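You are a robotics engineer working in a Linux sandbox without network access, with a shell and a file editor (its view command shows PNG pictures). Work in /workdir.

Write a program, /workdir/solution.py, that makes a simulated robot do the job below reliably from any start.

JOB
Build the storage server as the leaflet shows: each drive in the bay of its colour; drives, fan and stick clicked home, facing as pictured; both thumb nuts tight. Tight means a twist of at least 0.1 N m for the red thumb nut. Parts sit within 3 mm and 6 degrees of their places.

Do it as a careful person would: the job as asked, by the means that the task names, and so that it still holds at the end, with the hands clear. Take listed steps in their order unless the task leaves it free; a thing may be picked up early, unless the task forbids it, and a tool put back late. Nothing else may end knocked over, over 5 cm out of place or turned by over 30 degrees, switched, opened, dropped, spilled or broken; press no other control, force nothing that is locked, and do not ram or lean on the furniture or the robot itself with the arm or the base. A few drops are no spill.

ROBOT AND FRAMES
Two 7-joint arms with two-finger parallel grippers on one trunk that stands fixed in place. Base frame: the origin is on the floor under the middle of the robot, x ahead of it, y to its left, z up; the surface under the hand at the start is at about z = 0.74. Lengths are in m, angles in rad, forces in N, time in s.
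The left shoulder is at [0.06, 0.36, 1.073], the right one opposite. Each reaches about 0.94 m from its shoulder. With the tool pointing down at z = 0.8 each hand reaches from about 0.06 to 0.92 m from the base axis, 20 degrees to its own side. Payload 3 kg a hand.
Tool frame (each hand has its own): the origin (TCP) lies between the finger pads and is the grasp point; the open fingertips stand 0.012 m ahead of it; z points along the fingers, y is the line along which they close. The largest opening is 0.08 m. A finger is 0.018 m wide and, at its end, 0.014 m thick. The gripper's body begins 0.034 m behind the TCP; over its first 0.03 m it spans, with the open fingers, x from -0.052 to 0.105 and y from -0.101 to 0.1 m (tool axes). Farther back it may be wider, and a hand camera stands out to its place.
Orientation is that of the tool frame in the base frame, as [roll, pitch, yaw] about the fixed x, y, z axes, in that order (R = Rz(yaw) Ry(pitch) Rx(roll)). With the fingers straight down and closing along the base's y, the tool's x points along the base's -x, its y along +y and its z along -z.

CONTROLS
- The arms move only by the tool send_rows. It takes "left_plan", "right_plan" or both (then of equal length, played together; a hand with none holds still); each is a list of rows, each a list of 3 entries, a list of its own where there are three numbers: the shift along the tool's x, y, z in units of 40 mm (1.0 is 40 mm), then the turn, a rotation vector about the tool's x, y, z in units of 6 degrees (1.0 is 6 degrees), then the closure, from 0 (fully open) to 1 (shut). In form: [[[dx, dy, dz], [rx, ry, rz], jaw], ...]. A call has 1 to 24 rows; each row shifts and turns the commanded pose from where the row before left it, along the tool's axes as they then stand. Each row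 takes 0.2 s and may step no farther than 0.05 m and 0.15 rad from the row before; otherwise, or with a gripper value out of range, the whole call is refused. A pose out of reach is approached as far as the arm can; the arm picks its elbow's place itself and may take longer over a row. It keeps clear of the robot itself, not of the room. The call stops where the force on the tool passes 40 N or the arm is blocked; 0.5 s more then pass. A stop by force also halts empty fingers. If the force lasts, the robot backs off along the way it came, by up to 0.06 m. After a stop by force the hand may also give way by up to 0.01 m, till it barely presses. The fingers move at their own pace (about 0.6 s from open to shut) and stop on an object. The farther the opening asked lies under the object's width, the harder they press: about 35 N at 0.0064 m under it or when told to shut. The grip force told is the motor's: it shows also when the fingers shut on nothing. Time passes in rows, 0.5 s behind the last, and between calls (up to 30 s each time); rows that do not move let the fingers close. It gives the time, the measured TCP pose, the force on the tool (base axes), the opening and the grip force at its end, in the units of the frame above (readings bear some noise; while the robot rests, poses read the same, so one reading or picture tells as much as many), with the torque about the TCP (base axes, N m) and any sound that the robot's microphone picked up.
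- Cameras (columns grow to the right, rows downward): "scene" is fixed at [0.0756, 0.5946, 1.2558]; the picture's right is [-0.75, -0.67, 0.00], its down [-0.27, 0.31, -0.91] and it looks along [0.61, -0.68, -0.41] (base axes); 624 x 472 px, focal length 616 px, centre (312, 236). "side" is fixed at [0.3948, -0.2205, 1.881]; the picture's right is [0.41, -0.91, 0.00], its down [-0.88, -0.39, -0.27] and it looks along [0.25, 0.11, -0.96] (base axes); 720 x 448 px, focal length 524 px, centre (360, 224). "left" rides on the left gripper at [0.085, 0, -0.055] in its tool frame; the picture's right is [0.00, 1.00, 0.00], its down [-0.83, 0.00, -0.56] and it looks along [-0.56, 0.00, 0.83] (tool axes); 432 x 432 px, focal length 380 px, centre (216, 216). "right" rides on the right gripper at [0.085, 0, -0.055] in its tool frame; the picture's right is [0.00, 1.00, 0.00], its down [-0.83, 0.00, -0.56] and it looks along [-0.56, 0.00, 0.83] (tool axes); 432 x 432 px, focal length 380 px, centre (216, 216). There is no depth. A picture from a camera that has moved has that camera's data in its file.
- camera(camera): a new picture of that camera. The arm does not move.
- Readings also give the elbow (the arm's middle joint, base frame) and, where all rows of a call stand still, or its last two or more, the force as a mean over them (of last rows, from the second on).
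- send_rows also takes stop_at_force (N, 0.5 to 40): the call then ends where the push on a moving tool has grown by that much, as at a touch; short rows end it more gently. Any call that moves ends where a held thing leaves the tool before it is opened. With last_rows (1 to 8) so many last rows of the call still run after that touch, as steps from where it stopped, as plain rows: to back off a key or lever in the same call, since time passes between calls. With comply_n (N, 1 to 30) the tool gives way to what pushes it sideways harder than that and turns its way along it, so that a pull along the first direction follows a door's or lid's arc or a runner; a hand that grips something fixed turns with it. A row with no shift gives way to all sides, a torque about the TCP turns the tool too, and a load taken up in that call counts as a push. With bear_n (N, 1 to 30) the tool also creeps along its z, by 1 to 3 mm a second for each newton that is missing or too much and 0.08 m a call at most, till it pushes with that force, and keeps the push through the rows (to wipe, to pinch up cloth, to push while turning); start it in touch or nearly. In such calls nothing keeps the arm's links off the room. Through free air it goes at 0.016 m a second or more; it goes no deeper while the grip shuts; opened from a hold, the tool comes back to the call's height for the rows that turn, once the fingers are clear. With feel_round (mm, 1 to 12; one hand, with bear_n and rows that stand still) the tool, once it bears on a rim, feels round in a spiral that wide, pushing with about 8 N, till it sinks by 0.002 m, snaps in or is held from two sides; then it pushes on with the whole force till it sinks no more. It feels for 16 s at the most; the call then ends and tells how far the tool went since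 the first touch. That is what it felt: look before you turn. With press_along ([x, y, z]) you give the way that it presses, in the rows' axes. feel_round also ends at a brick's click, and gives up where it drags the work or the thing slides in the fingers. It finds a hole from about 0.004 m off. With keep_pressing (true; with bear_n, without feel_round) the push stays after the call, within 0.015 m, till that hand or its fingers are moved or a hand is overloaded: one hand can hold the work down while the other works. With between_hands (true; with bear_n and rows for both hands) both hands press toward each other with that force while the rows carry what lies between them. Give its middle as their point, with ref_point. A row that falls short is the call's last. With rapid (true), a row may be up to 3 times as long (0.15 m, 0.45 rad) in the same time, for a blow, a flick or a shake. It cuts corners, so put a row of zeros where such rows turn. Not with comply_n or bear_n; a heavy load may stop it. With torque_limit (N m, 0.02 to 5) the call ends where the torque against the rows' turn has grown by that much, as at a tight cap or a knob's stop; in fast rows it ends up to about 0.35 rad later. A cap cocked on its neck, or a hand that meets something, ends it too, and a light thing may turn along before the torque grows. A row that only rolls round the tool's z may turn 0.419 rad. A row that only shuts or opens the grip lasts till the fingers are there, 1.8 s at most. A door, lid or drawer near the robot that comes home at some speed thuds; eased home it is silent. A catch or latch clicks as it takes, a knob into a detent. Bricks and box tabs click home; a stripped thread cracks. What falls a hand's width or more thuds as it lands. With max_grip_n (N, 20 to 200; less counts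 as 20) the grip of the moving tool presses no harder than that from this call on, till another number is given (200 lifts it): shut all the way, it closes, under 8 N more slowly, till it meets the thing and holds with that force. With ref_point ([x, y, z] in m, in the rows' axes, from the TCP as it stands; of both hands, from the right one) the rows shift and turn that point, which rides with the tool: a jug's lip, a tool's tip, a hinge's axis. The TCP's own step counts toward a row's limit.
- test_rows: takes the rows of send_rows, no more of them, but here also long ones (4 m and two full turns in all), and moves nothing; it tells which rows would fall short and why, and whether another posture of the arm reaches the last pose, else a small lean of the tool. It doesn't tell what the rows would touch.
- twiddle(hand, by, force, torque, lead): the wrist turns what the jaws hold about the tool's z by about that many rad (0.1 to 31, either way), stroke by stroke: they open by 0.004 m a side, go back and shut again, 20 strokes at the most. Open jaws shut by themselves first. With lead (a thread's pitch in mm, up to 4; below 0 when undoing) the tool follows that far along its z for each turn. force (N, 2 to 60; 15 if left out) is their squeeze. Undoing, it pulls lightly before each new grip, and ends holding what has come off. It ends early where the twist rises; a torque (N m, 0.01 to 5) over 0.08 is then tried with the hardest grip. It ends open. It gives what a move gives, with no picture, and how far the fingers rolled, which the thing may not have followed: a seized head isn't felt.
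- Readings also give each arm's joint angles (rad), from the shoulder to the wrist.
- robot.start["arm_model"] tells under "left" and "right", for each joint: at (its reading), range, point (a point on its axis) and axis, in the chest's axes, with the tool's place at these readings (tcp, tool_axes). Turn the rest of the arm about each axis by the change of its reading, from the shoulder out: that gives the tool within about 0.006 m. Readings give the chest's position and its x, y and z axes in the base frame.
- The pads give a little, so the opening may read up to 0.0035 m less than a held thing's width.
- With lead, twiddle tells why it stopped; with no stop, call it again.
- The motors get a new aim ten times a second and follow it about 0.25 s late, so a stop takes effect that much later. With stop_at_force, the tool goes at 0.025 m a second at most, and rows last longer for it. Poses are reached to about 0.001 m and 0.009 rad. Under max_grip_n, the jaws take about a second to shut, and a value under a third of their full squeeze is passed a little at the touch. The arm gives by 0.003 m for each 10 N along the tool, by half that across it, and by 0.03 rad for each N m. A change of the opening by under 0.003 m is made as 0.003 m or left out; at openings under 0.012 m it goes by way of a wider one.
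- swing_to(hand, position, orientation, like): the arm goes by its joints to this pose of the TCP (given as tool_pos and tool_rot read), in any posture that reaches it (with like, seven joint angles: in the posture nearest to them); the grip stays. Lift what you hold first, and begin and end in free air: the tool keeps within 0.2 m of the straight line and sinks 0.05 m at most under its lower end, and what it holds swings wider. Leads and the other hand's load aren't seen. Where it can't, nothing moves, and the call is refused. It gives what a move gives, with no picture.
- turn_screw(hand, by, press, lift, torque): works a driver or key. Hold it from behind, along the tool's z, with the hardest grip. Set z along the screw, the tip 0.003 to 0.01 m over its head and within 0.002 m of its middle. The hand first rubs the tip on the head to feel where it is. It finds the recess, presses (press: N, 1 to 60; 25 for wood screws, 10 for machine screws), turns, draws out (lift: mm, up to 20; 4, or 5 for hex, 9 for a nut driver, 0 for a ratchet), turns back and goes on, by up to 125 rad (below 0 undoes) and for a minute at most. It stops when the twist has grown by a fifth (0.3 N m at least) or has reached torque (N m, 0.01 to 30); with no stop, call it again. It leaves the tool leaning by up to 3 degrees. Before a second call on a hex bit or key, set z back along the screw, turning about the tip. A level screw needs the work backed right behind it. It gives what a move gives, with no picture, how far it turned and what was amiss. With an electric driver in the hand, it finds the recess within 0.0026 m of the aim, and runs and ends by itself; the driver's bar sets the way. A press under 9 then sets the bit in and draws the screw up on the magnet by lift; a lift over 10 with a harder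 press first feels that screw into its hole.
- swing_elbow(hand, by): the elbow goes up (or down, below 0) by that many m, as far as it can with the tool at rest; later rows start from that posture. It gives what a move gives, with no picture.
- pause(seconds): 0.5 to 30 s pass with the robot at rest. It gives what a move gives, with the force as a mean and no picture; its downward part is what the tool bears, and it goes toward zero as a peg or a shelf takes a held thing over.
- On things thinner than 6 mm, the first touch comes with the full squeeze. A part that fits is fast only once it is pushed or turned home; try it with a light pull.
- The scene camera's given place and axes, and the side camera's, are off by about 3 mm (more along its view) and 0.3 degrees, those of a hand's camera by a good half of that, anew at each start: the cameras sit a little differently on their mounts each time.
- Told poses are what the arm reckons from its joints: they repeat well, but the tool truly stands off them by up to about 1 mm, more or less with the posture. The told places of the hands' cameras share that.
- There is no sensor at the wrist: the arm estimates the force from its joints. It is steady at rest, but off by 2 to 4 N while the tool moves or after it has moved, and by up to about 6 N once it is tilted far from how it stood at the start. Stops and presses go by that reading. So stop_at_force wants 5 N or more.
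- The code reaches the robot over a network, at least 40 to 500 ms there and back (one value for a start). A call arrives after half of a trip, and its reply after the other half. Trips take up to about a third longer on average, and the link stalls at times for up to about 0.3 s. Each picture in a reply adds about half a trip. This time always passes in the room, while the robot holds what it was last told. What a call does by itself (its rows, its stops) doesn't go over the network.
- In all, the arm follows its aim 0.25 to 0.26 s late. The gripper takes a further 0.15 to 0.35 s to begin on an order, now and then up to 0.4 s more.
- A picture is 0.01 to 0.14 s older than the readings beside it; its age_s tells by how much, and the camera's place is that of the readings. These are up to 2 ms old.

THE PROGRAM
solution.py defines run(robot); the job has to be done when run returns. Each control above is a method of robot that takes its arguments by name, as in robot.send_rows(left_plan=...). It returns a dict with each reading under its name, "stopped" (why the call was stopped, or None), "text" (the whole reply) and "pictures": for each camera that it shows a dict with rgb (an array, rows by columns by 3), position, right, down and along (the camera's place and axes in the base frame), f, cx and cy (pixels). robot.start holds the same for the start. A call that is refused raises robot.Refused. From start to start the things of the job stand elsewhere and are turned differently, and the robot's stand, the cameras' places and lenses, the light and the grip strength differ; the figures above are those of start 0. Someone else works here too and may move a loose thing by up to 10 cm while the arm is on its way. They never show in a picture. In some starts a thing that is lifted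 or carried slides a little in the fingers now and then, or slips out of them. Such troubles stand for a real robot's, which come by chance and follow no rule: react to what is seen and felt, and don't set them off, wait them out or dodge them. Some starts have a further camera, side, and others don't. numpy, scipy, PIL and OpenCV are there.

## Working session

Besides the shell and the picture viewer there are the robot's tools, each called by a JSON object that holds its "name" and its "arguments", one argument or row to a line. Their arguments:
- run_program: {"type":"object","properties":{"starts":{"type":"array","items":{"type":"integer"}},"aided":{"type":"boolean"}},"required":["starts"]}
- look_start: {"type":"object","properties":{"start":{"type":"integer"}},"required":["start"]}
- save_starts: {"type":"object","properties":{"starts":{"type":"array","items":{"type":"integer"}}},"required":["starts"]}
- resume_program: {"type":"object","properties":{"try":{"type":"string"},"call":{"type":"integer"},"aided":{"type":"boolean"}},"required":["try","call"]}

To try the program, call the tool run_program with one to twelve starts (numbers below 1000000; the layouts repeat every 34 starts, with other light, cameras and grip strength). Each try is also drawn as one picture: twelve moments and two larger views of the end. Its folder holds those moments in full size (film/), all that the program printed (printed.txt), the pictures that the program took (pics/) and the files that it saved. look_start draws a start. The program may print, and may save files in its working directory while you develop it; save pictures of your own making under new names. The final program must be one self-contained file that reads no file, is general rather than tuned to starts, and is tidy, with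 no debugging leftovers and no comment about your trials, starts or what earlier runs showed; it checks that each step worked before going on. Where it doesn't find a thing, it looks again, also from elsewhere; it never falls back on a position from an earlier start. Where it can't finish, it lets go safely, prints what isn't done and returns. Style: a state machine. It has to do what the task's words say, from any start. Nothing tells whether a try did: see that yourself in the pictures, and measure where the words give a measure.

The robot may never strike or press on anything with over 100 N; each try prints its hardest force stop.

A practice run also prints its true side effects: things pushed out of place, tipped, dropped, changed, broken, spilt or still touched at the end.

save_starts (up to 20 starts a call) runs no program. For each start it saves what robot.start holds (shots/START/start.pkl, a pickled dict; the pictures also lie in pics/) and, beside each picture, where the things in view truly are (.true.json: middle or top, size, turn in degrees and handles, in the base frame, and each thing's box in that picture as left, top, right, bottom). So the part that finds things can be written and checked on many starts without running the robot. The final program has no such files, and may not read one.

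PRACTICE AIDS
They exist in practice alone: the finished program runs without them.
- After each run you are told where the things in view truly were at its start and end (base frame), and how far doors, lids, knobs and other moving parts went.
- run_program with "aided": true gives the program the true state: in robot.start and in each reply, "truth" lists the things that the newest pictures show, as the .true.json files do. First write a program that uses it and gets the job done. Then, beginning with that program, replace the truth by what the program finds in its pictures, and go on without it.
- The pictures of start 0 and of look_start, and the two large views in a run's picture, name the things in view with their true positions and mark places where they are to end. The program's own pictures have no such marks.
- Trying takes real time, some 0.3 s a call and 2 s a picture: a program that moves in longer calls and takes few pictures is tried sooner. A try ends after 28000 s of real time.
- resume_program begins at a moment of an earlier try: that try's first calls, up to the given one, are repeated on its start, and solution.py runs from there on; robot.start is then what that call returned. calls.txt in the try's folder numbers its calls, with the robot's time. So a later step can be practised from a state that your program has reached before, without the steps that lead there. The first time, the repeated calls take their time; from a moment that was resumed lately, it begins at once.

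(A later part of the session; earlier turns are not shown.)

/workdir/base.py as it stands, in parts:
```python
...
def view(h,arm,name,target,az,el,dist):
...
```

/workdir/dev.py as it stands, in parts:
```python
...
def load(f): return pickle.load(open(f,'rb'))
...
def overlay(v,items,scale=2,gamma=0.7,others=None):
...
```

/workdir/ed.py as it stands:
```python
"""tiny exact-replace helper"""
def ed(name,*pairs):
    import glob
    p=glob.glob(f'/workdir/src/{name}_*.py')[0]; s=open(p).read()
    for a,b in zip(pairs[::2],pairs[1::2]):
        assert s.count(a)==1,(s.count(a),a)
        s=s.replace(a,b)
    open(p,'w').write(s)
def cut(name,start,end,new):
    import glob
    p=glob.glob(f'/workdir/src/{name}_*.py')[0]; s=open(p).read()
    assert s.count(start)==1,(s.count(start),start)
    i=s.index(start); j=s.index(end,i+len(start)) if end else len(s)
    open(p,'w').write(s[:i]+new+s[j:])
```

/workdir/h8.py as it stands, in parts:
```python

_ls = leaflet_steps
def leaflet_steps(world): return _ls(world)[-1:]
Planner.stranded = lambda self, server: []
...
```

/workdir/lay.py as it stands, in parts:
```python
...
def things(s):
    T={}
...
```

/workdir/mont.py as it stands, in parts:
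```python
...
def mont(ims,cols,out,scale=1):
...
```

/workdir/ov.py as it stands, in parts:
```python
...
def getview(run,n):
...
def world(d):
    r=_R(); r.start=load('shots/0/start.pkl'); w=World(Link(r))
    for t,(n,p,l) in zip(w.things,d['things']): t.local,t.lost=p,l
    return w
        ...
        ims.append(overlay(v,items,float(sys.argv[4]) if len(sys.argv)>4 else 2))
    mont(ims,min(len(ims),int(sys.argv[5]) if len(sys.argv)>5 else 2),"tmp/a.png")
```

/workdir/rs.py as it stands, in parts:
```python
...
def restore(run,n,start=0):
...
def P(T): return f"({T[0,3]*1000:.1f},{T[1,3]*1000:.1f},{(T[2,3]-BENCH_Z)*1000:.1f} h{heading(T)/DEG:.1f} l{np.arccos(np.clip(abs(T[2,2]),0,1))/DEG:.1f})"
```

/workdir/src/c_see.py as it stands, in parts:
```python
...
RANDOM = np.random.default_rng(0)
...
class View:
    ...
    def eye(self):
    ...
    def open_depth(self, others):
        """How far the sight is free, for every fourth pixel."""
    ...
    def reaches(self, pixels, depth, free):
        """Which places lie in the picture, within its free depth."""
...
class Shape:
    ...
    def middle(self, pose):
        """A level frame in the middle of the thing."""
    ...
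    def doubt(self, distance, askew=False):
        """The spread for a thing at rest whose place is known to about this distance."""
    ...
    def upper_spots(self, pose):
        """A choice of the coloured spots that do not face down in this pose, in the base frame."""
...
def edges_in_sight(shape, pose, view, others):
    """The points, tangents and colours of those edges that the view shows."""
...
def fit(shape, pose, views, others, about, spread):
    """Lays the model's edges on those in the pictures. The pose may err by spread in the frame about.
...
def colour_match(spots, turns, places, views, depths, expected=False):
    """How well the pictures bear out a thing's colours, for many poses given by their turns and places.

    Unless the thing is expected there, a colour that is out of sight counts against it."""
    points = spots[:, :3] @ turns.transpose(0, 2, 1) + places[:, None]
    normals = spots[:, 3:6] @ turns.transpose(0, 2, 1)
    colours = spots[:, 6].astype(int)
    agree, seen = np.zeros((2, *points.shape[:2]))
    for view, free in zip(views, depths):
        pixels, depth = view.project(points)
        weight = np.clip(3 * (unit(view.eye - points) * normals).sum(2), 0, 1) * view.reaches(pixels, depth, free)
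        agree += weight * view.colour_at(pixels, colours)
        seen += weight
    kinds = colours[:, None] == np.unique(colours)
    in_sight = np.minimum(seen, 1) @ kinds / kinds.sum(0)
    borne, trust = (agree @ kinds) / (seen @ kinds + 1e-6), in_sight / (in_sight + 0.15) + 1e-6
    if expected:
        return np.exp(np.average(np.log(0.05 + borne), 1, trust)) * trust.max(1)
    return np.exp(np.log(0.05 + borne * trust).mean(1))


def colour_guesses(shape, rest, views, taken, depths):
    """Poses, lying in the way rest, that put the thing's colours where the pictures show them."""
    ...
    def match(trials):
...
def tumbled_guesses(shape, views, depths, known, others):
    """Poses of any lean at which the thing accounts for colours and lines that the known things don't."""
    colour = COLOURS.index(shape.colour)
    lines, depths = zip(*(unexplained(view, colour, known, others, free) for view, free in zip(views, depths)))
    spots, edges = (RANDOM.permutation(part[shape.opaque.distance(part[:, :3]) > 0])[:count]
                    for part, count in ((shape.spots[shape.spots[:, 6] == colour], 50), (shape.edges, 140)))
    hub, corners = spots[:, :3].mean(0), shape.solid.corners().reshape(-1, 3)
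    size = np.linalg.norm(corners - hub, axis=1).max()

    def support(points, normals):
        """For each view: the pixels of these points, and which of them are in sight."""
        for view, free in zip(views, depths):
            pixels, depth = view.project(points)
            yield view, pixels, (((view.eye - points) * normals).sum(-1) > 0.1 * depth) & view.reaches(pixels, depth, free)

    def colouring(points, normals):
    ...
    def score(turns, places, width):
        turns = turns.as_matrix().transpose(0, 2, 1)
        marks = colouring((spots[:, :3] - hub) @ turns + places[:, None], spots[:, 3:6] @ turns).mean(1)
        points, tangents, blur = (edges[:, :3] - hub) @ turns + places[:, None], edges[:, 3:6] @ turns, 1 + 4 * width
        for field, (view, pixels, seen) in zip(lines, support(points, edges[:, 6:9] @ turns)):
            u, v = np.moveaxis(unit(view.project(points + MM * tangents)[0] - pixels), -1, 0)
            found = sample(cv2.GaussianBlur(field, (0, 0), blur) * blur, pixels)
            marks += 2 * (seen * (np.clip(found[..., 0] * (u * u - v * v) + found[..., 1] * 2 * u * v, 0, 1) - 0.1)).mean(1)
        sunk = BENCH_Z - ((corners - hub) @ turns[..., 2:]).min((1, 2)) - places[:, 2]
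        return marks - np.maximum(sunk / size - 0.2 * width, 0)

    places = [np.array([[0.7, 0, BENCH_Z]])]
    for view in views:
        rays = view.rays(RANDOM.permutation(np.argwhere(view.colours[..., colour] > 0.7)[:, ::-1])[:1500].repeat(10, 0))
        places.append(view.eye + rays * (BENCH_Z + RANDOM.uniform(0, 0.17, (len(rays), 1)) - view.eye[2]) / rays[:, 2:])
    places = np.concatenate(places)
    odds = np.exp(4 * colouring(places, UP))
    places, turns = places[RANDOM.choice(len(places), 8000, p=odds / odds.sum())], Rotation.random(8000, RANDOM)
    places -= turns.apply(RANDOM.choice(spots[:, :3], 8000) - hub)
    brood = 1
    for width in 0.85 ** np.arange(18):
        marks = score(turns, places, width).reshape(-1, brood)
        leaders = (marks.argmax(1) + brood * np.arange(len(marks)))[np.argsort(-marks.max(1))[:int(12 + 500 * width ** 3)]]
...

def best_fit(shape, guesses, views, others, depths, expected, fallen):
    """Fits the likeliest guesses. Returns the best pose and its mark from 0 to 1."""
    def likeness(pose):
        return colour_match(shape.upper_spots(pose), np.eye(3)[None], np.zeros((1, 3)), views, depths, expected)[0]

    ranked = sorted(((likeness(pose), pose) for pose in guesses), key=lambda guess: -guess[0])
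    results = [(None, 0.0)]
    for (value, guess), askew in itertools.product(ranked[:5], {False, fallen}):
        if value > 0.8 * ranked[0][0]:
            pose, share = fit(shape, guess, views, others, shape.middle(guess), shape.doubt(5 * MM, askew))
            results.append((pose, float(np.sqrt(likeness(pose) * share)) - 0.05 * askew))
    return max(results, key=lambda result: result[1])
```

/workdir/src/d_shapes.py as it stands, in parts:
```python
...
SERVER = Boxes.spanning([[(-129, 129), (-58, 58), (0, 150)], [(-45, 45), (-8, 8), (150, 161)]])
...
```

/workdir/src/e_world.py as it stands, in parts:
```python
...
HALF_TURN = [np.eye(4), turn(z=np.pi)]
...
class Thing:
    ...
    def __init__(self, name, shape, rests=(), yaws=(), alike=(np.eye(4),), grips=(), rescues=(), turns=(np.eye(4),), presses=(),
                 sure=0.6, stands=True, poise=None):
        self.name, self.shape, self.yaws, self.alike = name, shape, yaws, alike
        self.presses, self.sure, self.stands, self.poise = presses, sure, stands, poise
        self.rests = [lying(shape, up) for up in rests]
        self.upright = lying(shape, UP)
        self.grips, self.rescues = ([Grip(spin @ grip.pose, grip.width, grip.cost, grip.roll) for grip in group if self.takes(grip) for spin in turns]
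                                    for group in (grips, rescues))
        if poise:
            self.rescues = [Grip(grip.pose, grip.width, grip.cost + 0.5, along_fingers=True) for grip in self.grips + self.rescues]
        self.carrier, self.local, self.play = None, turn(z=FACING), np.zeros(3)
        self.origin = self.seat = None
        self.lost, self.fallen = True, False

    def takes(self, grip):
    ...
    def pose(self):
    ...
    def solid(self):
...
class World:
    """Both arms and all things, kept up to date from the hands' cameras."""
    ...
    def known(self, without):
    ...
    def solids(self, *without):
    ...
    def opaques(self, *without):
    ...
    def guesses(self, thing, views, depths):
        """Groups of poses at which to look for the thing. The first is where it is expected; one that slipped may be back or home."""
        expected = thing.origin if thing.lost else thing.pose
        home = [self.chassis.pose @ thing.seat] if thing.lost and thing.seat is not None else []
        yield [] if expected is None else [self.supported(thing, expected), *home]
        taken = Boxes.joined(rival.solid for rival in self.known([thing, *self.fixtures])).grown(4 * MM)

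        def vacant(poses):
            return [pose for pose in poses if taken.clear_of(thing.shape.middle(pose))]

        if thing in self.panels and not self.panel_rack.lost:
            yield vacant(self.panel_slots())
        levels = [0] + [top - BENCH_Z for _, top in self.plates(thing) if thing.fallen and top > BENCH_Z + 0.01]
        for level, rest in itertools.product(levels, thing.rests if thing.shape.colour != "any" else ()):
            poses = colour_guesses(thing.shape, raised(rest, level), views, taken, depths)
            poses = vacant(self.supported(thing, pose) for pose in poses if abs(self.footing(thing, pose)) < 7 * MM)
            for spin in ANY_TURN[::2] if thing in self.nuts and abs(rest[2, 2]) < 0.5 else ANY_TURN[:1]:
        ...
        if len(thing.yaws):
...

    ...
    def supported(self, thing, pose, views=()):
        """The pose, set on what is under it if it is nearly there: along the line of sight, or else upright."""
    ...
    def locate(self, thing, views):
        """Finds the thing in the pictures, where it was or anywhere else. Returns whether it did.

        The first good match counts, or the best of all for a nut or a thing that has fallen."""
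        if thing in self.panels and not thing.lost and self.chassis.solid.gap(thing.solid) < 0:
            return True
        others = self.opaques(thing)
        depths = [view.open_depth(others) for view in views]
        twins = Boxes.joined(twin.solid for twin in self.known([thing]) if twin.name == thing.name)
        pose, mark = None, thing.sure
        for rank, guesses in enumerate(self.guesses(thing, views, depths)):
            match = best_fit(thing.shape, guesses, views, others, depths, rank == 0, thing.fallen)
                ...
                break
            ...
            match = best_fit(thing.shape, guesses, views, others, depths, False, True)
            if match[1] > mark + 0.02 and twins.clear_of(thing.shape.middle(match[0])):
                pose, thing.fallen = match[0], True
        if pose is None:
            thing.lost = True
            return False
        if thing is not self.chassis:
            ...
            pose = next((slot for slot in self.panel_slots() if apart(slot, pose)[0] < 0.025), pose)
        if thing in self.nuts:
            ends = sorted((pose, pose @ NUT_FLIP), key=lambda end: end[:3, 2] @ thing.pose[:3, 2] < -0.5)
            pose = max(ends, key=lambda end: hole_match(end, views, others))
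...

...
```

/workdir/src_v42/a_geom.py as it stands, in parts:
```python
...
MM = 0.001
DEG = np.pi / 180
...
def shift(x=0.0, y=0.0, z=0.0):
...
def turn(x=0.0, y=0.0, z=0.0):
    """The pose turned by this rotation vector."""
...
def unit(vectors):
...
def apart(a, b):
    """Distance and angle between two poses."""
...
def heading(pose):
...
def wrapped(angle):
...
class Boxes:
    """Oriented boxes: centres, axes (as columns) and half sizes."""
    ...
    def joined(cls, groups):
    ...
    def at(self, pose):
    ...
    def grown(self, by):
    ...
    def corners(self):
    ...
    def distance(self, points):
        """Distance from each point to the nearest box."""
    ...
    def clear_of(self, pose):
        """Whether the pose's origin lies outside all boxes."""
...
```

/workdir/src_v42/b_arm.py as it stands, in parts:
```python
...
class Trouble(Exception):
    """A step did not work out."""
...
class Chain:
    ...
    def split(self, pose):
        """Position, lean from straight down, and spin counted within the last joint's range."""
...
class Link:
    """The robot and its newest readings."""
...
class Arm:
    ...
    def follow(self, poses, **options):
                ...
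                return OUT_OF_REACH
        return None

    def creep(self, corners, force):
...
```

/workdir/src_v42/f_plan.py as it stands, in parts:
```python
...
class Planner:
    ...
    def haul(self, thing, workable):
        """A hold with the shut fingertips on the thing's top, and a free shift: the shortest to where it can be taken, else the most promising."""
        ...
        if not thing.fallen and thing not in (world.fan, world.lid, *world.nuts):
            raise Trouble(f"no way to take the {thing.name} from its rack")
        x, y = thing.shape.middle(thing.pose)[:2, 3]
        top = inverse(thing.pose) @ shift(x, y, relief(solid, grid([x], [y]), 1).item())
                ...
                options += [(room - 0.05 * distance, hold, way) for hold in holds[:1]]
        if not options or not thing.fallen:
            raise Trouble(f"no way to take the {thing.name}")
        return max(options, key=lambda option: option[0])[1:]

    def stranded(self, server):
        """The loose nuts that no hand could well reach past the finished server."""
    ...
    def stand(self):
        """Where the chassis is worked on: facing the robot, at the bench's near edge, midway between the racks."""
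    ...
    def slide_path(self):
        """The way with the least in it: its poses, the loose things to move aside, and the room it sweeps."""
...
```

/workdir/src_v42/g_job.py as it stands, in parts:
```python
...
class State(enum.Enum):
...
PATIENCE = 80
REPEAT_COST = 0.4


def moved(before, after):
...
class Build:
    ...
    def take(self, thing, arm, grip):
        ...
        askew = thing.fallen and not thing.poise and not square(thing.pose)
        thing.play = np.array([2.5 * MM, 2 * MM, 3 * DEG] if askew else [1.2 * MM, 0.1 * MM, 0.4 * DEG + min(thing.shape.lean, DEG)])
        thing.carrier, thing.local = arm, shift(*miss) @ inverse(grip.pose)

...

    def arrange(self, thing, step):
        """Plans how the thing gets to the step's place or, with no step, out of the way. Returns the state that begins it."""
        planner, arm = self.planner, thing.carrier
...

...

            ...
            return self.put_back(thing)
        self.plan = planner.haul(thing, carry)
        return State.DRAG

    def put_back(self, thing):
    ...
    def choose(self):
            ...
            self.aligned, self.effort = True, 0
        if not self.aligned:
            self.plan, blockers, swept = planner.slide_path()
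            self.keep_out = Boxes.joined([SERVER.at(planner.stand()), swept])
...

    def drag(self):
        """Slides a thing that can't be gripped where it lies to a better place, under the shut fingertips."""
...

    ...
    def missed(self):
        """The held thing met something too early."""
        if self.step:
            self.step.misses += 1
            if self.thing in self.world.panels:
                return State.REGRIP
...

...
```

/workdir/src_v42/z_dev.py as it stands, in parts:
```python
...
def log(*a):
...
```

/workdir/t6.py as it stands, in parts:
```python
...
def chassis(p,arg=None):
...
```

{"name": "run_program", "arguments": {
  "starts": [1114,1116,1102,1109]
}}

```text
start 1114: the program ran to its end; ended at 92 s after 25 calls; force stops 0; side effects: none; picture: runs/049_start1114/film.png
truly, at the start (base frame, m): server chassis middle [0.702, -0.036, 0.812], turned -93.0 degrees; dust filter middle [0.725, 0.245, 0.792], turned -90.0 degrees; clear side panel middle [0.586, -0.32, 0.795], turned -90.0 degrees; clear side panel middle [0.634, -0.32, 0.795], turned -90.0 degrees; server lid middle [0.8, -0.345, 0.754], turned 87.0 degrees; red taped drive middle [0.61, 0.211, 0.794], turned -90.0 degrees; yellow taped drive middle [0.61, 0.305, 0.794], turned -90.0 degrees; green taped drive middle [0.61, 0.164, 0.794], turned -90.0 degrees; blue taped drive middle [0.61, 0.258, 0.794], turned -90.0 degrees; server fan middle [0.686, 0.384, 0.755], turned 90.0 degrees; red thumb nut middle [0.853, 0.109, 0.747], turned -140.0 degrees; red thumb nut middle [0.843, 0.065, 0.747], turned 117.0 degrees; purple boot stick middle [0.71, 0.305, 0.765], turned -90.0 degrees
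truly, at the end (base frame, m): server chassis middle [0.604, -0.03, 0.812], turned -90.0 degrees; dust filter middle [0.725, 0.245, 0.792], turned -90.0 degrees; clear side panel middle [0.586, -0.32, 0.795], turned -90.0 degrees; clear side panel middle [0.634, -0.32, 0.795], turned -90.0 degrees; server lid middle [0.8, -0.345, 0.754], turned 87.0 degrees; red taped drive middle [0.61, 0.211, 0.794], turned -90.0 degrees; yellow taped drive middle [0.61, 0.305, 0.794], turned -90.0 degrees; green taped drive middle [0.61, 0.164, 0.794], turned -90.0 degrees; blue taped drive middle [0.61, 0.258, 0.794], turned -90.0 degrees; server fan middle [0.686, 0.384, 0.755], turned 90.0 degrees; red thumb nut middle [0.853, 0.109, 0.747], turned -140.0 degrees; red thumb nut middle [0.843, 0.065, 0.747], turned 117.0 degrees; purple boot stick middle [0.71, 0.305, 0.765], turned -90.0 degrees
CHOOSE: no way to take the boot stick from its rack
CHOOSE: no way to take the boot stick from its rack
CHOOSE: no way to take the boot stick from its rack
CHOOSE: no way to take the boot stick from its rack
CHOOSE: no way to take the boot stick from its rack
CHOOSE: no way to take the boot stick from its rack
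CHOOSE: no way to take the boot stick from its rack
CHOOSE: no way to take the boot stick from its rack
CHOOSE: no way to take the boot stick from its rack
CHOOSE: no way to take the boot stick from its rack
CHOOSE: no way to take the boot stick from its rack
CHOOSE: no way to take the boot stick from its rack
Not done: boot stick

start 1116: the program ran to its end; ended at 280 s after 89 calls; force stops 0; side effects: none; picture: runs/049_start1116/film.png
truly, at the start (base frame, m): server chassis middle [0.629, 0.017, 0.812], turned 89.0 degrees; dust filter middle [0.725, 0.295, 0.792], turned -90.0 degrees; clear side panel middle [0.586, -0.27, 0.795], turned -90.0 degrees; clear side panel middle [0.634, -0.27, 0.795], turned -90.0 degrees; server lid middle [0.826, -0.362, 0.754], turned -50.0 degrees; red taped drive middle [0.61, 0.261, 0.794], turned -90.0 degrees; yellow taped drive middle [0.61, 0.355, 0.794], turned -90.0 degrees; green taped drive middle [0.61, 0.214, 0.794], turned -90.0 degrees; blue taped drive middle [0.61, 0.308, 0.794], turned -90.0 degrees; server fan middle [0.812, 0.078, 0.752], turned -91.0 degrees; red thumb nut middle [0.541, 0.178, 0.747], turned 136.0 degrees; red thumb nut middle [0.785, -0.034, 0.747], turned -99.0 degrees; purple boot stick middle [0.71, 0.355, 0.765], turned -90.0 degrees
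truly, at the end (base frame, m): server chassis middle [0.601, 0.02, 0.812], turned -86.0 degrees; dust filter middle [0.725, 0.295, 0.792], turned -90.0 degrees; clear side panel middle [0.586, -0.27, 0.795], turned -90.0 degrees; clear side panel middle [0.634, -0.27, 0.795], turned -90.0 degrees; server lid middle [0.826, -0.362, 0.754], turned -50.0 degrees; red taped drive middle [0.61, 0.261, 0.794], turned -90.0 degrees; yellow taped drive middle [0.61, 0.355, 0.794], turned -90.0 degrees; green taped drive middle [0.61, 0.214, 0.794], turned -90.0 degrees; blue taped drive middle [0.61, 0.308, 0.794], turned -90.0 degrees; server fan middle [0.722, -0.193, 0.78], turned 90.0 degrees; red thumb nut middle [0.535, 0.279, 0.747], turned 166.0 degrees; red thumb nut middle [0.785, -0.034, 0.747], turned -99.0 degrees; purple boot stick middle [0.71, 0.355, 0.765], turned -90.0 degrees
CHOOSE: no way to take the boot stick from its rack
CHOOSE: no way to take the boot stick from its rack
CHOOSE: no way to take the boot stick from its rack
CHOOSE: no way to take the boot stick from its rack
CHOOSE: no way to take the boot stick from its rack
CHOOSE: no way to take the boot stick from its rack
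CHOOSE: no way to take the boot stick from its rack
CHOOSE: no way to take the boot stick from its rack
CHOOSE: no way to take the boot stick from its rack
CHOOSE: no way to take the boot stick from its rack
CHOOSE: no way to take the boot stick from its rack
CHOOSE: no way to take the boot stick from its rack
Not done: boot stick

start 1102: the program ran to its end; ended at 130 s after 41 calls; force stops 0; side effects: none; picture: runs/049_start1102/film.png
truly, at the start (base frame, m): server chassis middle [0.728, -0.042, 0.812], turned -85.0 degrees; dust filter middle [0.725, 0.245, 0.792], turned -90.0 degrees; clear side panel middle [0.586, -0.32, 0.795], turned -90.0 degrees; clear side panel middle [0.634, -0.32, 0.795], turned -90.0 degrees; server lid middle [0.789, -0.357, 0.754], turned 74.0 degrees; red taped drive middle [0.61, 0.211, 0.794], turned -90.0 degrees; yellow taped drive middle [0.61, 0.305, 0.794], turned -90.0 degrees; green taped drive middle [0.61, 0.164, 0.794], turned -90.0 degrees; blue taped drive middle [0.61, 0.258, 0.794], turned -90.0 degrees; server fan middle [0.827, 0.153, 0.752], turned -10.0 degrees; red thumb nut middle [0.565, -0.147, 0.747], turned -124.0 degrees; red thumb nut middle [0.53, -0.316, 0.747], turned 80.0 degrees; purple boot stick middle [0.71, 0.305, 0.765], turned -90.0 degrees
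truly, at the end (base frame, m): server chassis middle [0.605, -0.032, 0.812], turned -89.0 degrees; dust filter middle [0.725, 0.245, 0.792], turned -90.0 degrees; clear side panel middle [0.586, -0.32, 0.795], turned -90.0 degrees; clear side panel middle [0.634, -0.32, 0.795], turned -90.0 degrees; server lid middle [0.789, -0.357, 0.754], turned 74.0 degrees; red taped drive middle [0.61, 0.211, 0.794], turned -90.0 degrees; yellow taped drive middle [0.61, 0.305, 0.794], turned -90.0 degrees; green taped drive middle [0.61, 0.164, 0.794], turned -90.0 degrees; blue taped drive middle [0.61, 0.258, 0.794], turned -90.0 degrees; server fan middle [0.827, 0.153, 0.752], turned -10.0 degrees; red thumb nut middle [0.698, -0.35, 0.747], turned -124.0 degrees; red thumb nut middle [0.53, -0.316, 0.747], turned 80.0 degrees; purple boot stick middle [0.71, 0.305, 0.765], turned -90.0 degrees
CHOOSE: no way to take the boot stick from its rack
CHOOSE: no way to take the boot stick from its rack
CHOOSE: no way to take the boot stick from its rack
CHOOSE: no way to take the boot stick from its rack
CHOOSE: no way to take the boot stick from its rack
CHOOSE: no way to take the boot stick from its rack
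CHOOSE: no way to take the boot stick from its rack
CHOOSE: no way to take the boot stick from its rack
CHOOSE: no way to take the boot stick from its rack
CHOOSE: no way to take the boot stick from its rack
CHOOSE: no way to take the boot stick from its rack
CHOOSE: no way to take the boot stick from its rack
Not done: boot stick

start 1109: the program ran to its end; ended at 153 s after 43 calls; force stops 0; side effects: none; picture: runs/049_start1109/film.png
truly, at the start (base frame, m): server chassis middle [0.755, -0.062, 0.812], turned -100.0 degrees; dust filter middle [0.775, 0.195, 0.792], turned -90.0 degrees; clear side panel middle [0.636, -0.37, 0.795], turned -90.0 degrees; clear side panel middle [0.684, -0.37, 0.795], turned -90.0 degrees; server lid middle [0.822, -0.377, 0.754], turned -85.0 degrees; red taped drive middle [0.66, 0.161, 0.794], turned -90.0 degrees; yellow taped drive middle [0.66, 0.255, 0.794], turned -90.0 degrees; green taped drive middle [0.66, 0.114, 0.794], turned -90.0 degrees; blue taped drive middle [0.66, 0.208, 0.794], turned -90.0 degrees; server fan middle [0.888, 0.224, 0.752], turned -128.0 degrees; red thumb nut middle [0.605, -0.066, 0.747], turned 53.0 degrees; red thumb nut middle [0.892, -0.117, 0.747], turned -8.0 degrees; purple boot stick middle [0.76, 0.255, 0.765], turned -90.0 degrees
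truly, at the end (base frame, m): server chassis middle [0.653, -0.077, 0.812], turned -90.0 degrees; dust filter middle [0.775, 0.195, 0.792], turned -90.0 degrees; clear side panel middle [0.636, -0.37, 0.795], turned -90.0 degrees; clear side panel middle [0.684, -0.37, 0.795], turned -90.0 degrees; server lid middle [0.822, -0.377, 0.754], turned -85.0 degrees; red taped drive middle [0.66, 0.161, 0.794], turned -90.0 degrees; yellow taped drive middle [0.66, 0.255, 0.794], turned -90.0 degrees; green taped drive middle [0.66, 0.114, 0.794], turned -90.0 degrees; blue taped drive middle [0.66, 0.208, 0.794], turned -90.0 degrees; server fan middle [0.888, 0.224, 0.752], turned -128.0 degrees; red thumb nut middle [0.647, -0.523, 0.747], turned 51.0 degrees; red thumb nut middle [0.892, -0.117, 0.747], turned -8.0 degrees; purple boot stick middle [0.76, 0.255, 0.765], turned -90.0 degrees
CHOOSE: no way to take the boot stick from its rack
CHOOSE: no way to take the boot stick from its rack
CHOOSE: no way to take the boot stick from its rack
CHOOSE: no way to take the boot stick from its rack
CHOOSE: no way to take the boot stick from its rack
CHOOSE: no way to take the boot stick from its rack
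CHOOSE: no way to take the boot stick from its rack
CHOOSE: no way to take the boot stick from its rack
CHOOSE: no way to take the boot stick from its rack
CHOOSE: no way to take the boot stick from its rack
CHOOSE: no way to take the boot stick from its rack
CHOOSE: no way to take the boot stick from its rack
Not done: boot stick
```

```bash
cd /workdir; sed -n '129,202p' runs/048_start1113/log.txt | grep -v " [lr] [0-9]* *p\[" | grep -n "picture\|locate\|TROUB" | cut -c1-60 | tr '\n' ' '; ls runs/048_start1113 | grep '^s1[0-4]' | tr '\n' ' '
```

```text
3:   #79 picture right 5:   #81 picture left 7:   #86 picture left 17:TROUBLE the fan slipped out 21:   #96 picture left 22:   #98 picture left 24:   #104 picture right 25:   #106 picture right 26:      locate fan False [0.05, 0.38, 0.44, 0.25, 0.0, 0.37 27:   #111 picture right 28:   #113 picture right 29:   #118 picture left 30:   #120 picture left 31:      locate fan False [0.05, 0.33, 0.45, 0.28, 0.0, 0.0, 32:TROUBLE not found: fan 36:   #122 picture left 37:   #124 picture left 39:   #130 picture right 40:   #132 picture right 41:      locate fan True [0.05, 0.39, 0.52, 0.28, 0.28, 0.0, s120.pkl s132.pkl 
```

```bash
cd /workdir; cat > tmp/f4.py <<'E'
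from rs import *
from ov import world
run='048_start1113'
b=restore(run,132); false=b.world.fan.pose
vs=[getview(run,n) for n in (122,124,130,132,118,120)]
true=shift(0.846,0.335,0.78)@turn(z=88*DEG)@shift(z=-0.04)
ims=[overlay(vs[i],[(b.world.fan.shape,false),(b.world.fan.shape,true)],1.4) for i in (0,2,3,5)]
mont(ims,2,'tmp/a.png')
w=b.world; t=w.fan; others=w.opaques(t)
for name,views in (('4',vs[:4]),('6',vs)):
  depths=[v.open_depth(others) for v in views]
  for nm,p in (('false',false),('true',true),('flip',true@turn(z=np.pi))):
    q,sh=fit(t.shape,p,views,others,t.shape.middle(p),t.shape.doubt(5*MM,nm=='false'))
    print(name,nm,P(q),round(sh,2),[round(colour_match(t.shape.upper_spots(q),np.eye(3)[None],np.zeros((1,3)),views,depths,e)[0],2) for e in (0,1)],[len(edges_in_sight(t.shape,q,v,others)[0]) for v in views])
E
PYTHONPATH=$PYTHONPATH:. python tmp/f4.py
```

```text
4 false (982.0,-218.4,49.7 h-178.5 l81.8) 0.67 [np.float64(0.68), np.float64(0.66)] [0, 26, 25, 16]
4 true (845.2,337.1,3.5 h89.3 l0.6) 0.6 [np.float64(0.2), np.float64(0.8)] [76, 159, 0, 0]
4 flip (845.0,337.1,3.7 h-90.8 l0.6) 0.56 [np.float64(0.27), np.float64(0.26)] [76, 159, 0, 0]
6 false (975.9,-220.6,57.7 h-178.9 l75.4) 0.36 [np.float64(0.67), np.float64(0.66)] [0, 21, 36, 16, 108, 0]
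6 true (845.2,336.9,3.9 h88.9 l1.0) 0.58 [np.float64(0.2), np.float64(0.78)] [76, 159, 0, 0, 0, 158]
6 flip (845.1,336.9,3.9 h-91.1 l1.0) 0.54 [np.float64(0.25), np.float64(0.24)] [76, 159, 0, 0, 0, 158]
```

View /workdir/tmp/a.png

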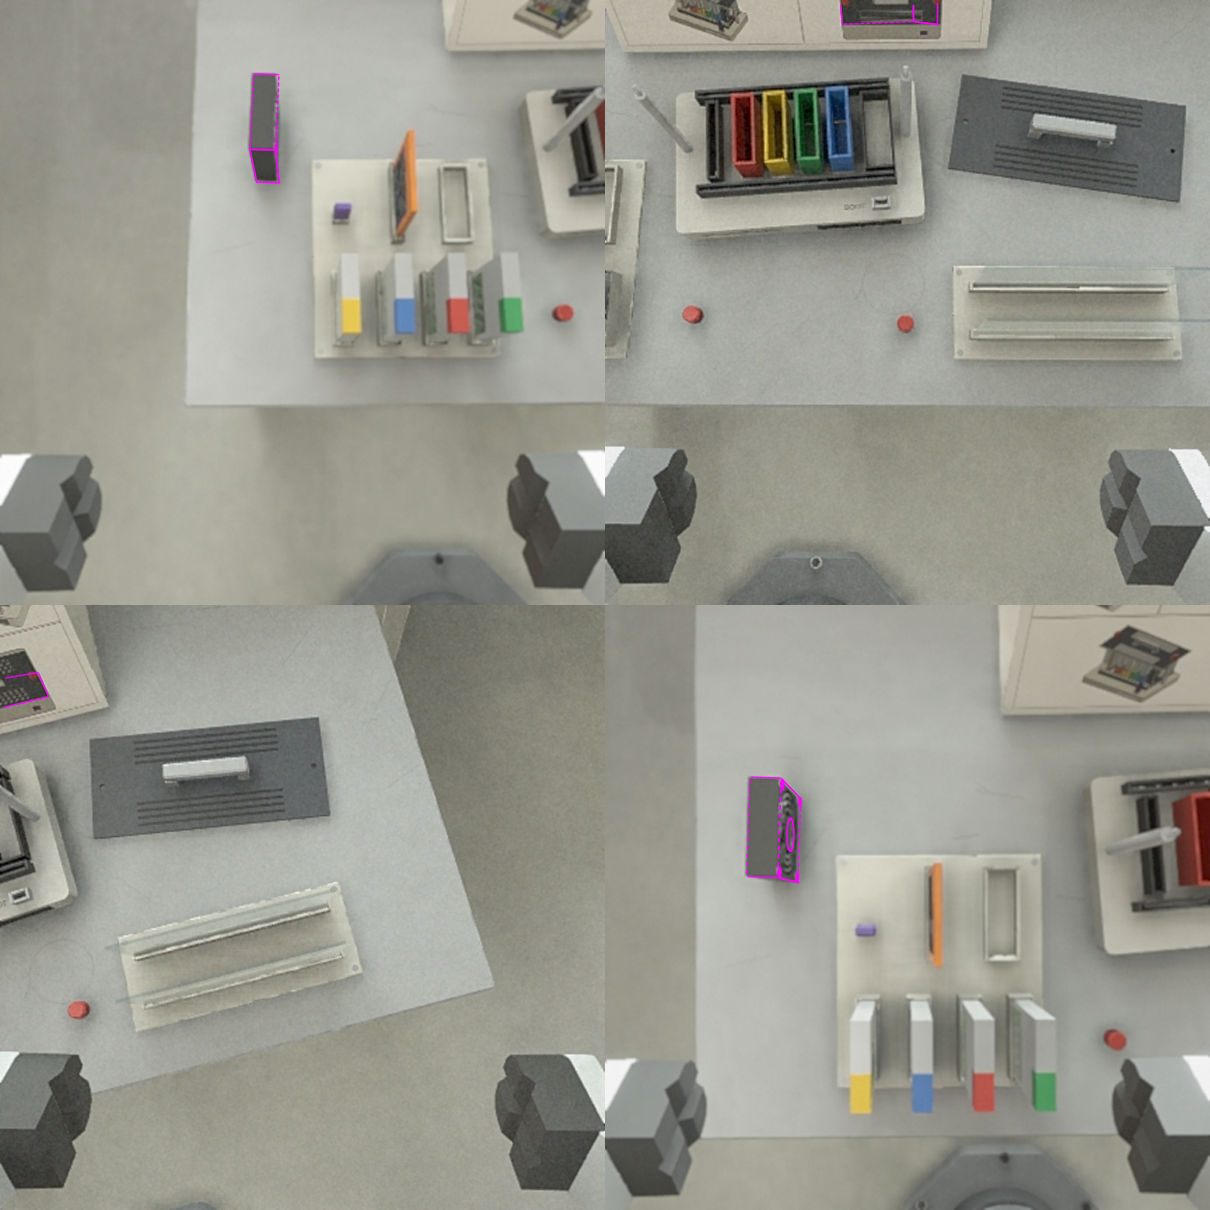

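```bash
cd /workdir; python - <<'E'
from ed import *
ed('c','''    Unless the thing is expected there, a colour that is out of sight counts against it."""''',
'''    Faces seen at a glancing angle may glare and count little. Unless the thing is expected there, its first colour has to be in sight."""''',
'weight = np.clip(3 * (unit(view.eye - points) * normals).sum(2), 0, 1) * view.reaches','weight = np.clip(4 * (unit(view.eye - points) * normals).sum(2) - 0.7, 0, 1) * view.reaches',
'''    if expected:
        return np.exp(np.average(np.log(0.05 + borne), 1, trust)) * trust.max(1)
    return np.exp(np.log(0.05 + borne * trust).mean(1))
''','''    return np.exp(np.average(np.log(0.05 + borne), 1, trust)) * (trust.max(1) if expected else trust[:, 0])
''',
'''        return marks - np.maximum(sunk / size - 0.2 * width, 0)
''','''        return marks - np.maximum(sunk / size - 0.2 * width, 0) - (others.distance(places + (middle - hub) @ turns) == 0)
''',
'''    hub, corners = spots[:, :3].mean(0), shape.solid.corners().reshape(-1, 3)
''','''    hub, middle, corners = spots[:, :3].mean(0), shape.middle(np.eye(4))[:3, 3], shape.solid.corners().reshape(-1, 3)
''',
'''    for view in views:
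        rays = view.rays(RANDOM.permutation(np.argwhere(view.colours[..., colour] > 0.7)[:, ::-1])[:1500].repeat(10, 0))
''','''    for view, free in zip(views, depths):
        pixels = np.argwhere(view.colours[..., colour] > 0.6)[:, ::-1]
        rays = view.rays(RANDOM.permutation(pixels[view.reaches(pixels, 0.05, free)])[:1500].repeat(10, 0))
''')
ed('e','''        self.lost, self.fallen = True, False
''','''        self.lost, self.fallen, self.searches = True, False, 0
''',
'''        expected = thing.origin if thing.lost else thing.pose
        home =''','''        home =''',
'yield [] if expected is None else [self.supported(thing, expected), *home]','yield [] if thing.origin is None else [self.supported(thing, thing.origin), *home]',
'''        The first good match counts, or the best of all for a nut or a thing that has fallen."""''',
'''        The first good match counts, or the best of all for a nut or a thing that has fallen. After vain searches a fair one will do."""''',
'''        others = self.opaques(thing)
        depths = [view.open_depth(others) for view in views]
        twins =''','''        thing.origin = thing.origin if thing.lost else thing.pose
        others = self.opaques(thing)
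        depths = [view.open_depth(others) for view in views]
        twins =''',
'pose, mark = None, thing.sure\n','pose, mark = None, thing.sure * (1 - 0.07 * min(thing.searches, 3))\n',
'if match[1] > mark + 0.02 and twins.clear_of(thing.shape.middle(match[0])):','if match[1] > mark + 0.02 and Boxes.joined([twins, others]).clear_of(thing.shape.middle(match[0])):',
'''            thing.lost = True
            return False''','''            thing.lost, thing.searches = True, thing.searches + 1
            return False''')
E
cat > tmp/reg.py <<'E'
"""reg.py GLOB : first survey offline against the log"""
from ov import *
import dev,re
bf=dev.best_fit; marks=[]
def wrap(*a):
    r=bf(*a); marks.append(round(r[1],2)); return r
dev.best_fit=wrap
for d in sorted(sum((glob.glob('runs/'+g) for g in sys.argv[1:]),[])):
    run=d[5:]; L=open(d+'/log.txt').read().split('\n'); L=L[:L.index('CHOOSE ')]
    ns=[int(l.split()[0][1:]) for l in L if 'picture' in l]
    vs=[getview(run,n) for n in ns[:4]]
    r=_R=type('R',(),dict(Refused=Exception))(); r.start=load('shots/0/start.pkl'); w=World(Link(r))
    old=[re.match(r' *locate (.*?) (True|False) (\[.*?\]) \((.*?) h(.*?) l',l) for l in L if 'locate' in l]
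    out=[]
    for t,o in zip(w.things,old):
        marks.clear(); ok=w.locate(t,vs)
        ref=[np.array(eval(x[4])) for x in old if x[1]==t.name and x[2]=='True']
        e=min(np.linalg.norm(t.pose[:3,3]*1000-[0,0,740]-p) for p in ref) if ok else -1
        dh=abs(wrapped(heading(t.pose)-float(o[5])*DEG))/DEG if t.name in('chassis','rack') or 'drive' in t.name or (t.name=='fan' and t.pose[2,2]>0.9) else 0
        om=max(eval(o[3])); s=f"{t.name.split()[-1][:4]}{max(marks)-om:+.2f}"
        if (not ok and o[2]=='True') or e>6 or dh>10: s=f"\n   !!{t.name} {ok} {marks} old {o[2]} {o[3]} e{e:.0f} dh{dh:.0f}\n"
        elif abs(max(marks)-om)<0.04: s=''
        out.append(s)
    print(run,' '.join(x for x in out if x),flush=True)
E
(PYTHONPATH=$PYTHONPATH:. python tmp/reg.py '048*' > tmp/r1.txt 2>&1 &  PYTHONPATH=$PYTHONPATH:. python tmp/reg.py '046*' > tmp/r2.txt 2>&1; wait); cat tmp/r1.txt tmp/r2.txt
```

```text
Traceback (most recent call last):
  File "/workdir/tmp/reg.py", line 17, in <module>
    ref=[np.array(eval(x[4])) for x in old if x[1]==t.name and x[2]=='True']
                                              ~^^^
TypeError: 'NoneType' object is not subscriptable
Traceback (most recent call last):
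  File "/workdir/tmp/reg.py", line 17, in <module>
    ref=[np.array(eval(x[4])) for x in old if x[1]==t.name and x[2]=='True']
                                              ~^^^
TypeError: 'NoneType' object is not subscriptable
```

```bash
cd /workdir; sed -i "s/for l in L if 'locate' in l\]/for l in [x.replace('np.float64','') for x in L] if 'locate' in l]/" tmp/reg.py; grep locate runs/048_start1102/log.txt | head -17 | cut -c1-110
```

```text
      locate bench True [0.0, 0.87] (512.5,-48.5,0.0 h-89.9 l0.0) d 1.5s
      locate leaflet True [0.0, 0.66] (909.7,-18.1,3.4 h-87.5 l0.1) d 1.5s
      locate chassis True [0.0, 0.67] (741.2,-38.4,-0.4 h-84.4 l0.0) d 7.5s
      locate lid True [0.0, 0.75] (789.3,-355.0,0.1 h-105.3 l0.0) d 3.4s
      locate panel rack True [0.0, 0.8] (610.3,-319.3,0.1 h-89.7 l0.0) d 4.1s
      locate blue drive True [0.0, 0.67] (609.1,260.9,4.1 h-90.1 l0.7) d 1.8s
      locate green drive True [0.0, 0.68] (609.2,167.9,4.2 h-90.2 l1.3) d 2.8s
      locate yellow drive True [0.0, 0.67] (608.7,306.6,4.1 h-90.3 l0.2) d 1.0s
      locate red drive True [0.0, 0.64] (609.3,214.8,4.2 h-90.0 l1.3) d 4.4s
      locate dust filter True [0.0, 0.6] (725.0,248.3,4.3 h-89.6 l0.6) d 2.5s
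      locate boot stick True [0.0, 0.36] (709.9,307.5,4.1 h-98.5 l1.1) d 2.1s
      locate rack True [0.0, 0.69] (609.2,236.7,0.1 h-89.8 l0.0) d 8.1s
      locate side panel True  (585.9,-319.4,4.1 h-89.7 l0.1) d 1.5s
      locate side panel True  (634.7,-319.2,4.2 h-89.7 l0.1) d 1.3s
      locate fan True [0.0, 0.75] (787.9,162.1,13.6 h92.8 l89.6) d 2.1s
      locate thumb nut True [0.0, 0.82, 0.56, 0.58, 0.58, 0.57, 0.57, 0.56, 0.56, 0.56, 0.55, 0.59, 0.58, 0.55
      locate thumb nut True [0.0, 0.81, 0.55, 0.59, 0.59, 0.58, 0.53, 0.56, 0.54, 0.58, 0.58, 0.59, 0.57, 0.57
```

```bash
cd /workdir; sed -i 's/(\\\[\.\*?\\\]) \\(/(\\[.*?\\]|) \\(/; s/om=max(eval(o\[3\]))/om=max(eval(o[3] or str(marks)))/' tmp/reg.py; grep -n "re.match" tmp/reg.py | cut -c1-120
(PYTHONPATH=$PYTHONPATH:. python tmp/reg.py '048*' > tmp/r1.txt 2>&1 &  PYTHONPATH=$PYTHONPATH:. python tmp/reg.py '046*' > tmp/r2.txt 2>&1; wait); cat tmp/r1.txt tmp/r2.txt | cut -c1-220
```

```text
13:    old=[re.match(r' *locate (.*?) (True|False) (\[.*?\]|) \((.*?) h(.*?) l',l) for l in [x.replace('np.float64','') 
048_start1102 
048_start1106 fan-0.04
048_start1108 fan-0.04
048_start1110 
048_start1111 
048_start1112 
048_start1113 fan-0.05
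048_start1114 fan-0.04
048_start1115 fan-0.04
048_start1116 
048_start1117 
048_start1118 fan-0.04
046_start1098 
046_start1099 
046_start1100 fan-0.04
046_start1101 fan-0.04
046_start1102 
046_start1103 
046_start1104 fan+0.34
046_start1105 fan-0.05
046_start1106 fan-0.05
046_start1107 fan-0.04
046_start1108 chas-0.04
046_start1109 
```

```bash
cd /workdir; cat > tmp/f5.py <<'E'
from ov import *
from rs import P
import dev
bf=dev.best_fit; marks=[]
def wrap(*a):
    r=bf(*a); marks.append(round(r[1],2)); return r
dev.best_fit=wrap
cases={'a':[('048_start1106',(190,),'fan',0,0),('048_start1106',(220,222,224,226),'fan',1,0),('048_start1113',(96,98,104,106),'fan',1,1),('048_start1113',(122,124,130,132),'fan',1,1),('048_start1113',(96,98,104,106,111,113,118,120),'fan',1,1)],
'b':[('048_start1111',(119,121,126,128),'yellow',1,1)]*3+[('048_start1111',(119,121,126,128,130,132,137,139),'yellow',1,1)]*3}
for run,ns,name,lost,fallen in cases[sys.argv[1]]:
    vs=[getview(run,n) for n in ns]; w=world(vs[-1].d); t=next(t for t in w.things if name in t.name)
    t.lost,t.fallen=bool(lost),bool(fallen); marks.clear(); t0=time.time()
    print(run,len(ns),w.locate(t,vs),marks,P(t.shape.middle(t.pose)),t.pose[:3,0],round(time.time()-t0),flush=True)
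E
(PYTHONPATH=$PYTHONPATH:. python tmp/f5.py a > tmp/r1.txt 2>&1 &  PYTHONPATH=$PYTHONPATH:. python tmp/f5.py b > tmp/r2.txt 2>&1; wait); cat tmp/r1.txt tmp/r2.txt | cut -c1-220
```

```text
048_start1106 1 False [0.46, 0.48, 0.6, 0.41] (752.0,298.5,40.1 h0.0 l0.0) [ 0.01 -1.   -0.  ] 1
048_start1106 4 False [0.0, 0.29, 0.4, 0.39] (751.5,299.3,40.3 h0.0 l0.0) [ 0.01 -1.   -0.  ] 4
048_start1113 4 True [0.0, 0.33, 0.68, 0.23, 0.0, 0.38, 0.0, 0.51] (850.3,338.2,40.4 h0.0 l0.0) [-0.02 -1.   -0.01] 15
048_start1113 4 True [0.0, 0.38, 0.7, 0.26, 0.29, 0.4, 0.0, 0.7] (845.1,336.7,40.3 h0.0 l0.0) [0.01 1.   0.01] 16
048_start1113 8 True [0.0, 0.33, 0.66, 0.27, 0.27, 0.0, 0.0, 0.56] (845.6,336.5,40.3 h0.0 l0.0) [0.02 1.   0.02] 27
048_start1111 4 False [0.0, 0.18, 0.16, 0.12, 0.11, 0.32, 0.27, 0.0, 0.07, 0.0, 0.29, 0.45] (684.3,202.2,105.3 h0.0 l0.0) [-0.01 -1.    0.  ] 24
048_start1111 4 False [0.0, 0.23, 0.11, 0.12, 0.27, 0.31, 0.28, 0.08, 0.08, 0.0, 0.29, 0.42] (684.3,202.2,105.3 h0.0 l0.0) [-0.01 -1.    0.  ] 27
048_start1111 4 False [0.0, 0.16, 0.11, 0.12, 0.27, 0.31, 0.24, 0.07, 0.0, 0.0, 0.28, 0.42] (684.3,202.2,105.3 h0.0 l0.0) [-0.01 -1.    0.  ] 23
048_start1111 8 False [0.0, 0.2, 0.16, 0.17, 0.17, 0.29, 0.31, 0.17, 0.07, 0.0, 0.33, 0.49] (684.3,202.2,105.3 h0.0 l0.0) [-0.01 -1.    0.  ] 35
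048_start1111 8 False [0.0, 0.21, 0.19, 0.21, 0.16, 0.29, 0.31, 0.18, 0.02, 0.0, 0.27, 0.48] (684.3,202.2,105.3 h0.0 l0.0) [-0.01 -1.    0.  ] 36
048_start1111 8 False [0.0, 0.2, 0.16, 0.25, 0.16, 0.29, 0.31, 0.08, 0.13, 0.0, 0.28, 0.48] (684.3,202.2,105.3 h0.0 l0.0) [-0.01 -1.    0.  ] 35
```

```bash
cd /workdir; python - <<'E'
from ed import *
cut('c','def best_fit(',None,'''def likeness(shape, pose, views, depths, expected=True):
    return colour_match(shape.upper_spots(pose), np.eye(3)[None], np.zeros((1, 3)), views, depths, expected)[0]


def best_fit(shape, guesses, views, others, depths, expected, fallen):
    """Fits the likeliest guesses. Returns the best pose and its mark from 0 to 1."""
    ranked = sorted(((likeness(shape, pose, views, depths, expected), pose) for pose in guesses), key=lambda guess: -guess[0])
    results = [(None, 0.0)]
    for (value, guess), askew in itertools.product(ranked[:5], {False, fallen}):
        if value > 0.8 * ranked[0][0]:
            pose, share = fit(shape, guess, views, others, shape.middle(guess), shape.doubt(5 * MM, askew))
            results.append((pose, float(np.sqrt(likeness(shape, pose, views, depths, expected) * share)) - 0.05 * askew))
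    return max(results, key=lambda result: result[1])
''')
ed('e','''        if thing in self.nuts:
            ends =''','''        if thing is self.fan and abs(pose[2, 0]) < 0.5:
            ends = [pose @ spin for spin in HALF_TURN]
            pose = max(ends, key=lambda end: likeness(thing.shape, end, views, depths) + 0.08 * end[:3, 0] @ thing.pose[:3, 0])
        if thing in self.nuts:
            ends =''')
ed('f','''            raise Trouble(f"no way to take the {thing.name} from its rack")
''','''            return None
''','''        if not options or not thing.fallen:
            raise Trouble(f"no way to take the {thing.name}")
        return max(options, key=lambda option: option[0])[1:]
''','''        return max(options, key=lambda option: option[0])[1:] if options and thing.fallen else None
''')
ed('g','''Returns the state that begins it."""''','''Returns the state that begins it, if any."""''',
'''        self.plan = planner.haul(thing, carry)
        return State.DRAG
''','''        self.plan = planner.haul(thing, carry)
        return self.plan and State.DRAG
''')
cut('g','        if not self.aligned:\n            self.plan, blockers','    def drag(','''        if self.aligned:
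            self.keep_out, errands = SERVER.at(world.chassis.pose), self.errands()
        else:
            self.plan, blockers, swept = planner.slide_path()
            self.keep_out, errands = Boxes.joined([SERVER.at(planner.stand()), swept]), [(thing, None) for thing in blockers]
        if not errands:
            return State.FINISH if self.aligned else State.SLIDE
        for thing, step in errands:
            state = self.arrange(thing, step)
            if state:
                return state
        self.thing.lost = True
        raise Trouble(f"no way to take the {self.thing.name}")

''')
ed('g','''    def arrange(self, thing, step):
''','''    def errands(self):
        """The things that may be moved now, each with its step: nuts out of the server's way, any drive, or the next on the leaflet."""
        world, steps = self.world, [step for step in self.steps if not step.done]
        steps = sorted((step for step in steps if step.things[0] in world.drives), key=lambda step: not step.things[0].fallen) or steps[:1]
        errands = [] if world.lid.carrier else [(nut, None) for nut in self.planner.stranded(self.keep_out)]
        for step in steps:
            seat, loose_things = world.chassis.pose @ step.seat, [thing for thing in step.things if thing.carrier is None]
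            errands += [(thing, step) for thing in sorted(loose_things, key=lambda thing: apart(thing.pose, seat)[0])]
        return errands

    def arrange(self, thing, step):
''',
'''        if self.step:
            self.step.misses += 1
''','''        self.thing.play = LOOSE_PLAY
        if self.step:
            self.step.misses += 1
''',
'np.array([2.5 * MM, 2 * MM, 3 * DEG] if askew else [1.2 * MM, 0.1 * MM, 0.4 * DEG + min(thing.shape.lean, DEG)])','LOOSE_PLAY if askew else (1.2 * MM, 0.1 * MM, 0.4 * DEG + min(thing.shape.lean, DEG))',
'REPEAT_COST = 0.4\n','REPEAT_COST = 0.4\nLOOSE_PLAY = (2.5 * MM, 2 * MM, 3 * DEG)\n')
E
cat > tmp/f6.py <<'E'
from ov import *
from rs import P
vs=[getview('048_start1106',n) for n in (220,222,224,226)]; w=world(vs[-1].d); t=w.fan; others=w.opaques(t); depths=[v.open_depth(others) for v in vs]
for p in (t.pose,t.pose@turn(z=np.pi)):
    q,sh=fit(t.shape,p,vs,others,t.shape.middle(p),t.shape.doubt(5*MM)); print(P(q),sh,likeness(t.shape,q,vs,depths),likeness(t.shape,q,vs,depths,False),[len(edges_in_sight(t.shape,q,v,others)[0]) for v in vs])
taken=Boxes.joined(r.solid for r in w.known([t,*w.fixtures])).grown(4*MM)
for g in colour_guesses(t.shape,t.upright,vs,taken,depths): print(P(g),likeness(t.shape,g,vs,depths,False))
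E
PYTHONPATH=$PYTHONPATH:. python tmp/f6.py
```

```text
(751.8,299.5,0.3 h-89.6 l0.5) 0.0 5.0000000000000004e-08 5.0000000000000004e-08 [0, 0, 0, 0]
(751.8,299.5,0.3 h90.4 l0.5) 0.0 5.0000000000000004e-08 5.0000000000000004e-08 [0, 0, 0, 0]
(927.2,-108.1,0.0 h-174.1 l0.0) 0.7510960847156146
(894.2,-561.0,-0.0 h178.7 l0.0) 0.6525712783978536
(913.3,-570.9,0.0 h-162.0 l0.0) 0.6701501785754936
(935.1,-660.4,0.0 h95.6 l0.0) 0.7000721604557043
```

```bash
cd /workdir; python - <<'E'
from ed import *
ed('e','taken = Boxes.joined(rival.solid for rival in self.known([thing, *self.fixtures])).grown(4 * MM)',
 'taken = Boxes.joined([self.solids(thing, *self.fixtures).grown(4 * MM), self.opaques(thing, self.rack, self.panel_rack)])')
E
sed -i "s/('048_start1106',(220,222,224,226),'fan',1,0),/('048_start1106',(207,209,213,215),'fan',1,0),/" tmp/f5.py
(PYTHONPATH=$PYTHONPATH:. python tmp/f5.py a > tmp/r1.txt 2>&1 &  PYTHONPATH=$PYTHONPATH:. python tmp/reg.py '046_start110[2-5]' > tmp/r2.txt 2>&1; wait); cat tmp/r1.txt tmp/r2.txt | cut -c1-220
sed -i 's/return _ls(world)\[-1:\]/s = _ls(world); return s[:4] + s[5:6] + s[-1:]/' h8.py; python mk.py hook=h8.py cap=350
```

```text
048_start1106 1 False [0.46, 0.48, 0.6, 0.41] (752.0,298.5,40.1 h0.0 l0.0) [ 0.01 -1.   -0.  ] 1
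048_start1106 4 False [0.0, 0.4, 0.41, 0.21] (751.5,299.3,40.3 h0.0 l0.0) [ 0.01 -1.   -0.  ] 3
048_start1113 4 True [0.0, 0.33, 0.68, 0.24, 0.0, 0.0, 0.0, 0.58] (850.3,338.2,40.4 h0.0 l0.0) [0.02 1.   0.01] 18
048_start1113 4 True [0.0, 0.38, 0.7, 0.28, 0.29, 0.4, 0.0, 0.7] (845.0,336.7,40.3 h0.0 l0.0) [0.01 1.   0.01] 16
048_start1113 8 True [0.0, 0.34, 0.66, 0.26, 0.27, 0.0, 0.0, 0.51] (845.6,336.6,40.4 h0.0 l0.0) [0.02 1.   0.02] 34
046_start1102 
046_start1103 
046_start1104 fan+0.33
046_start1105 fan-0.05
2444 lines
```

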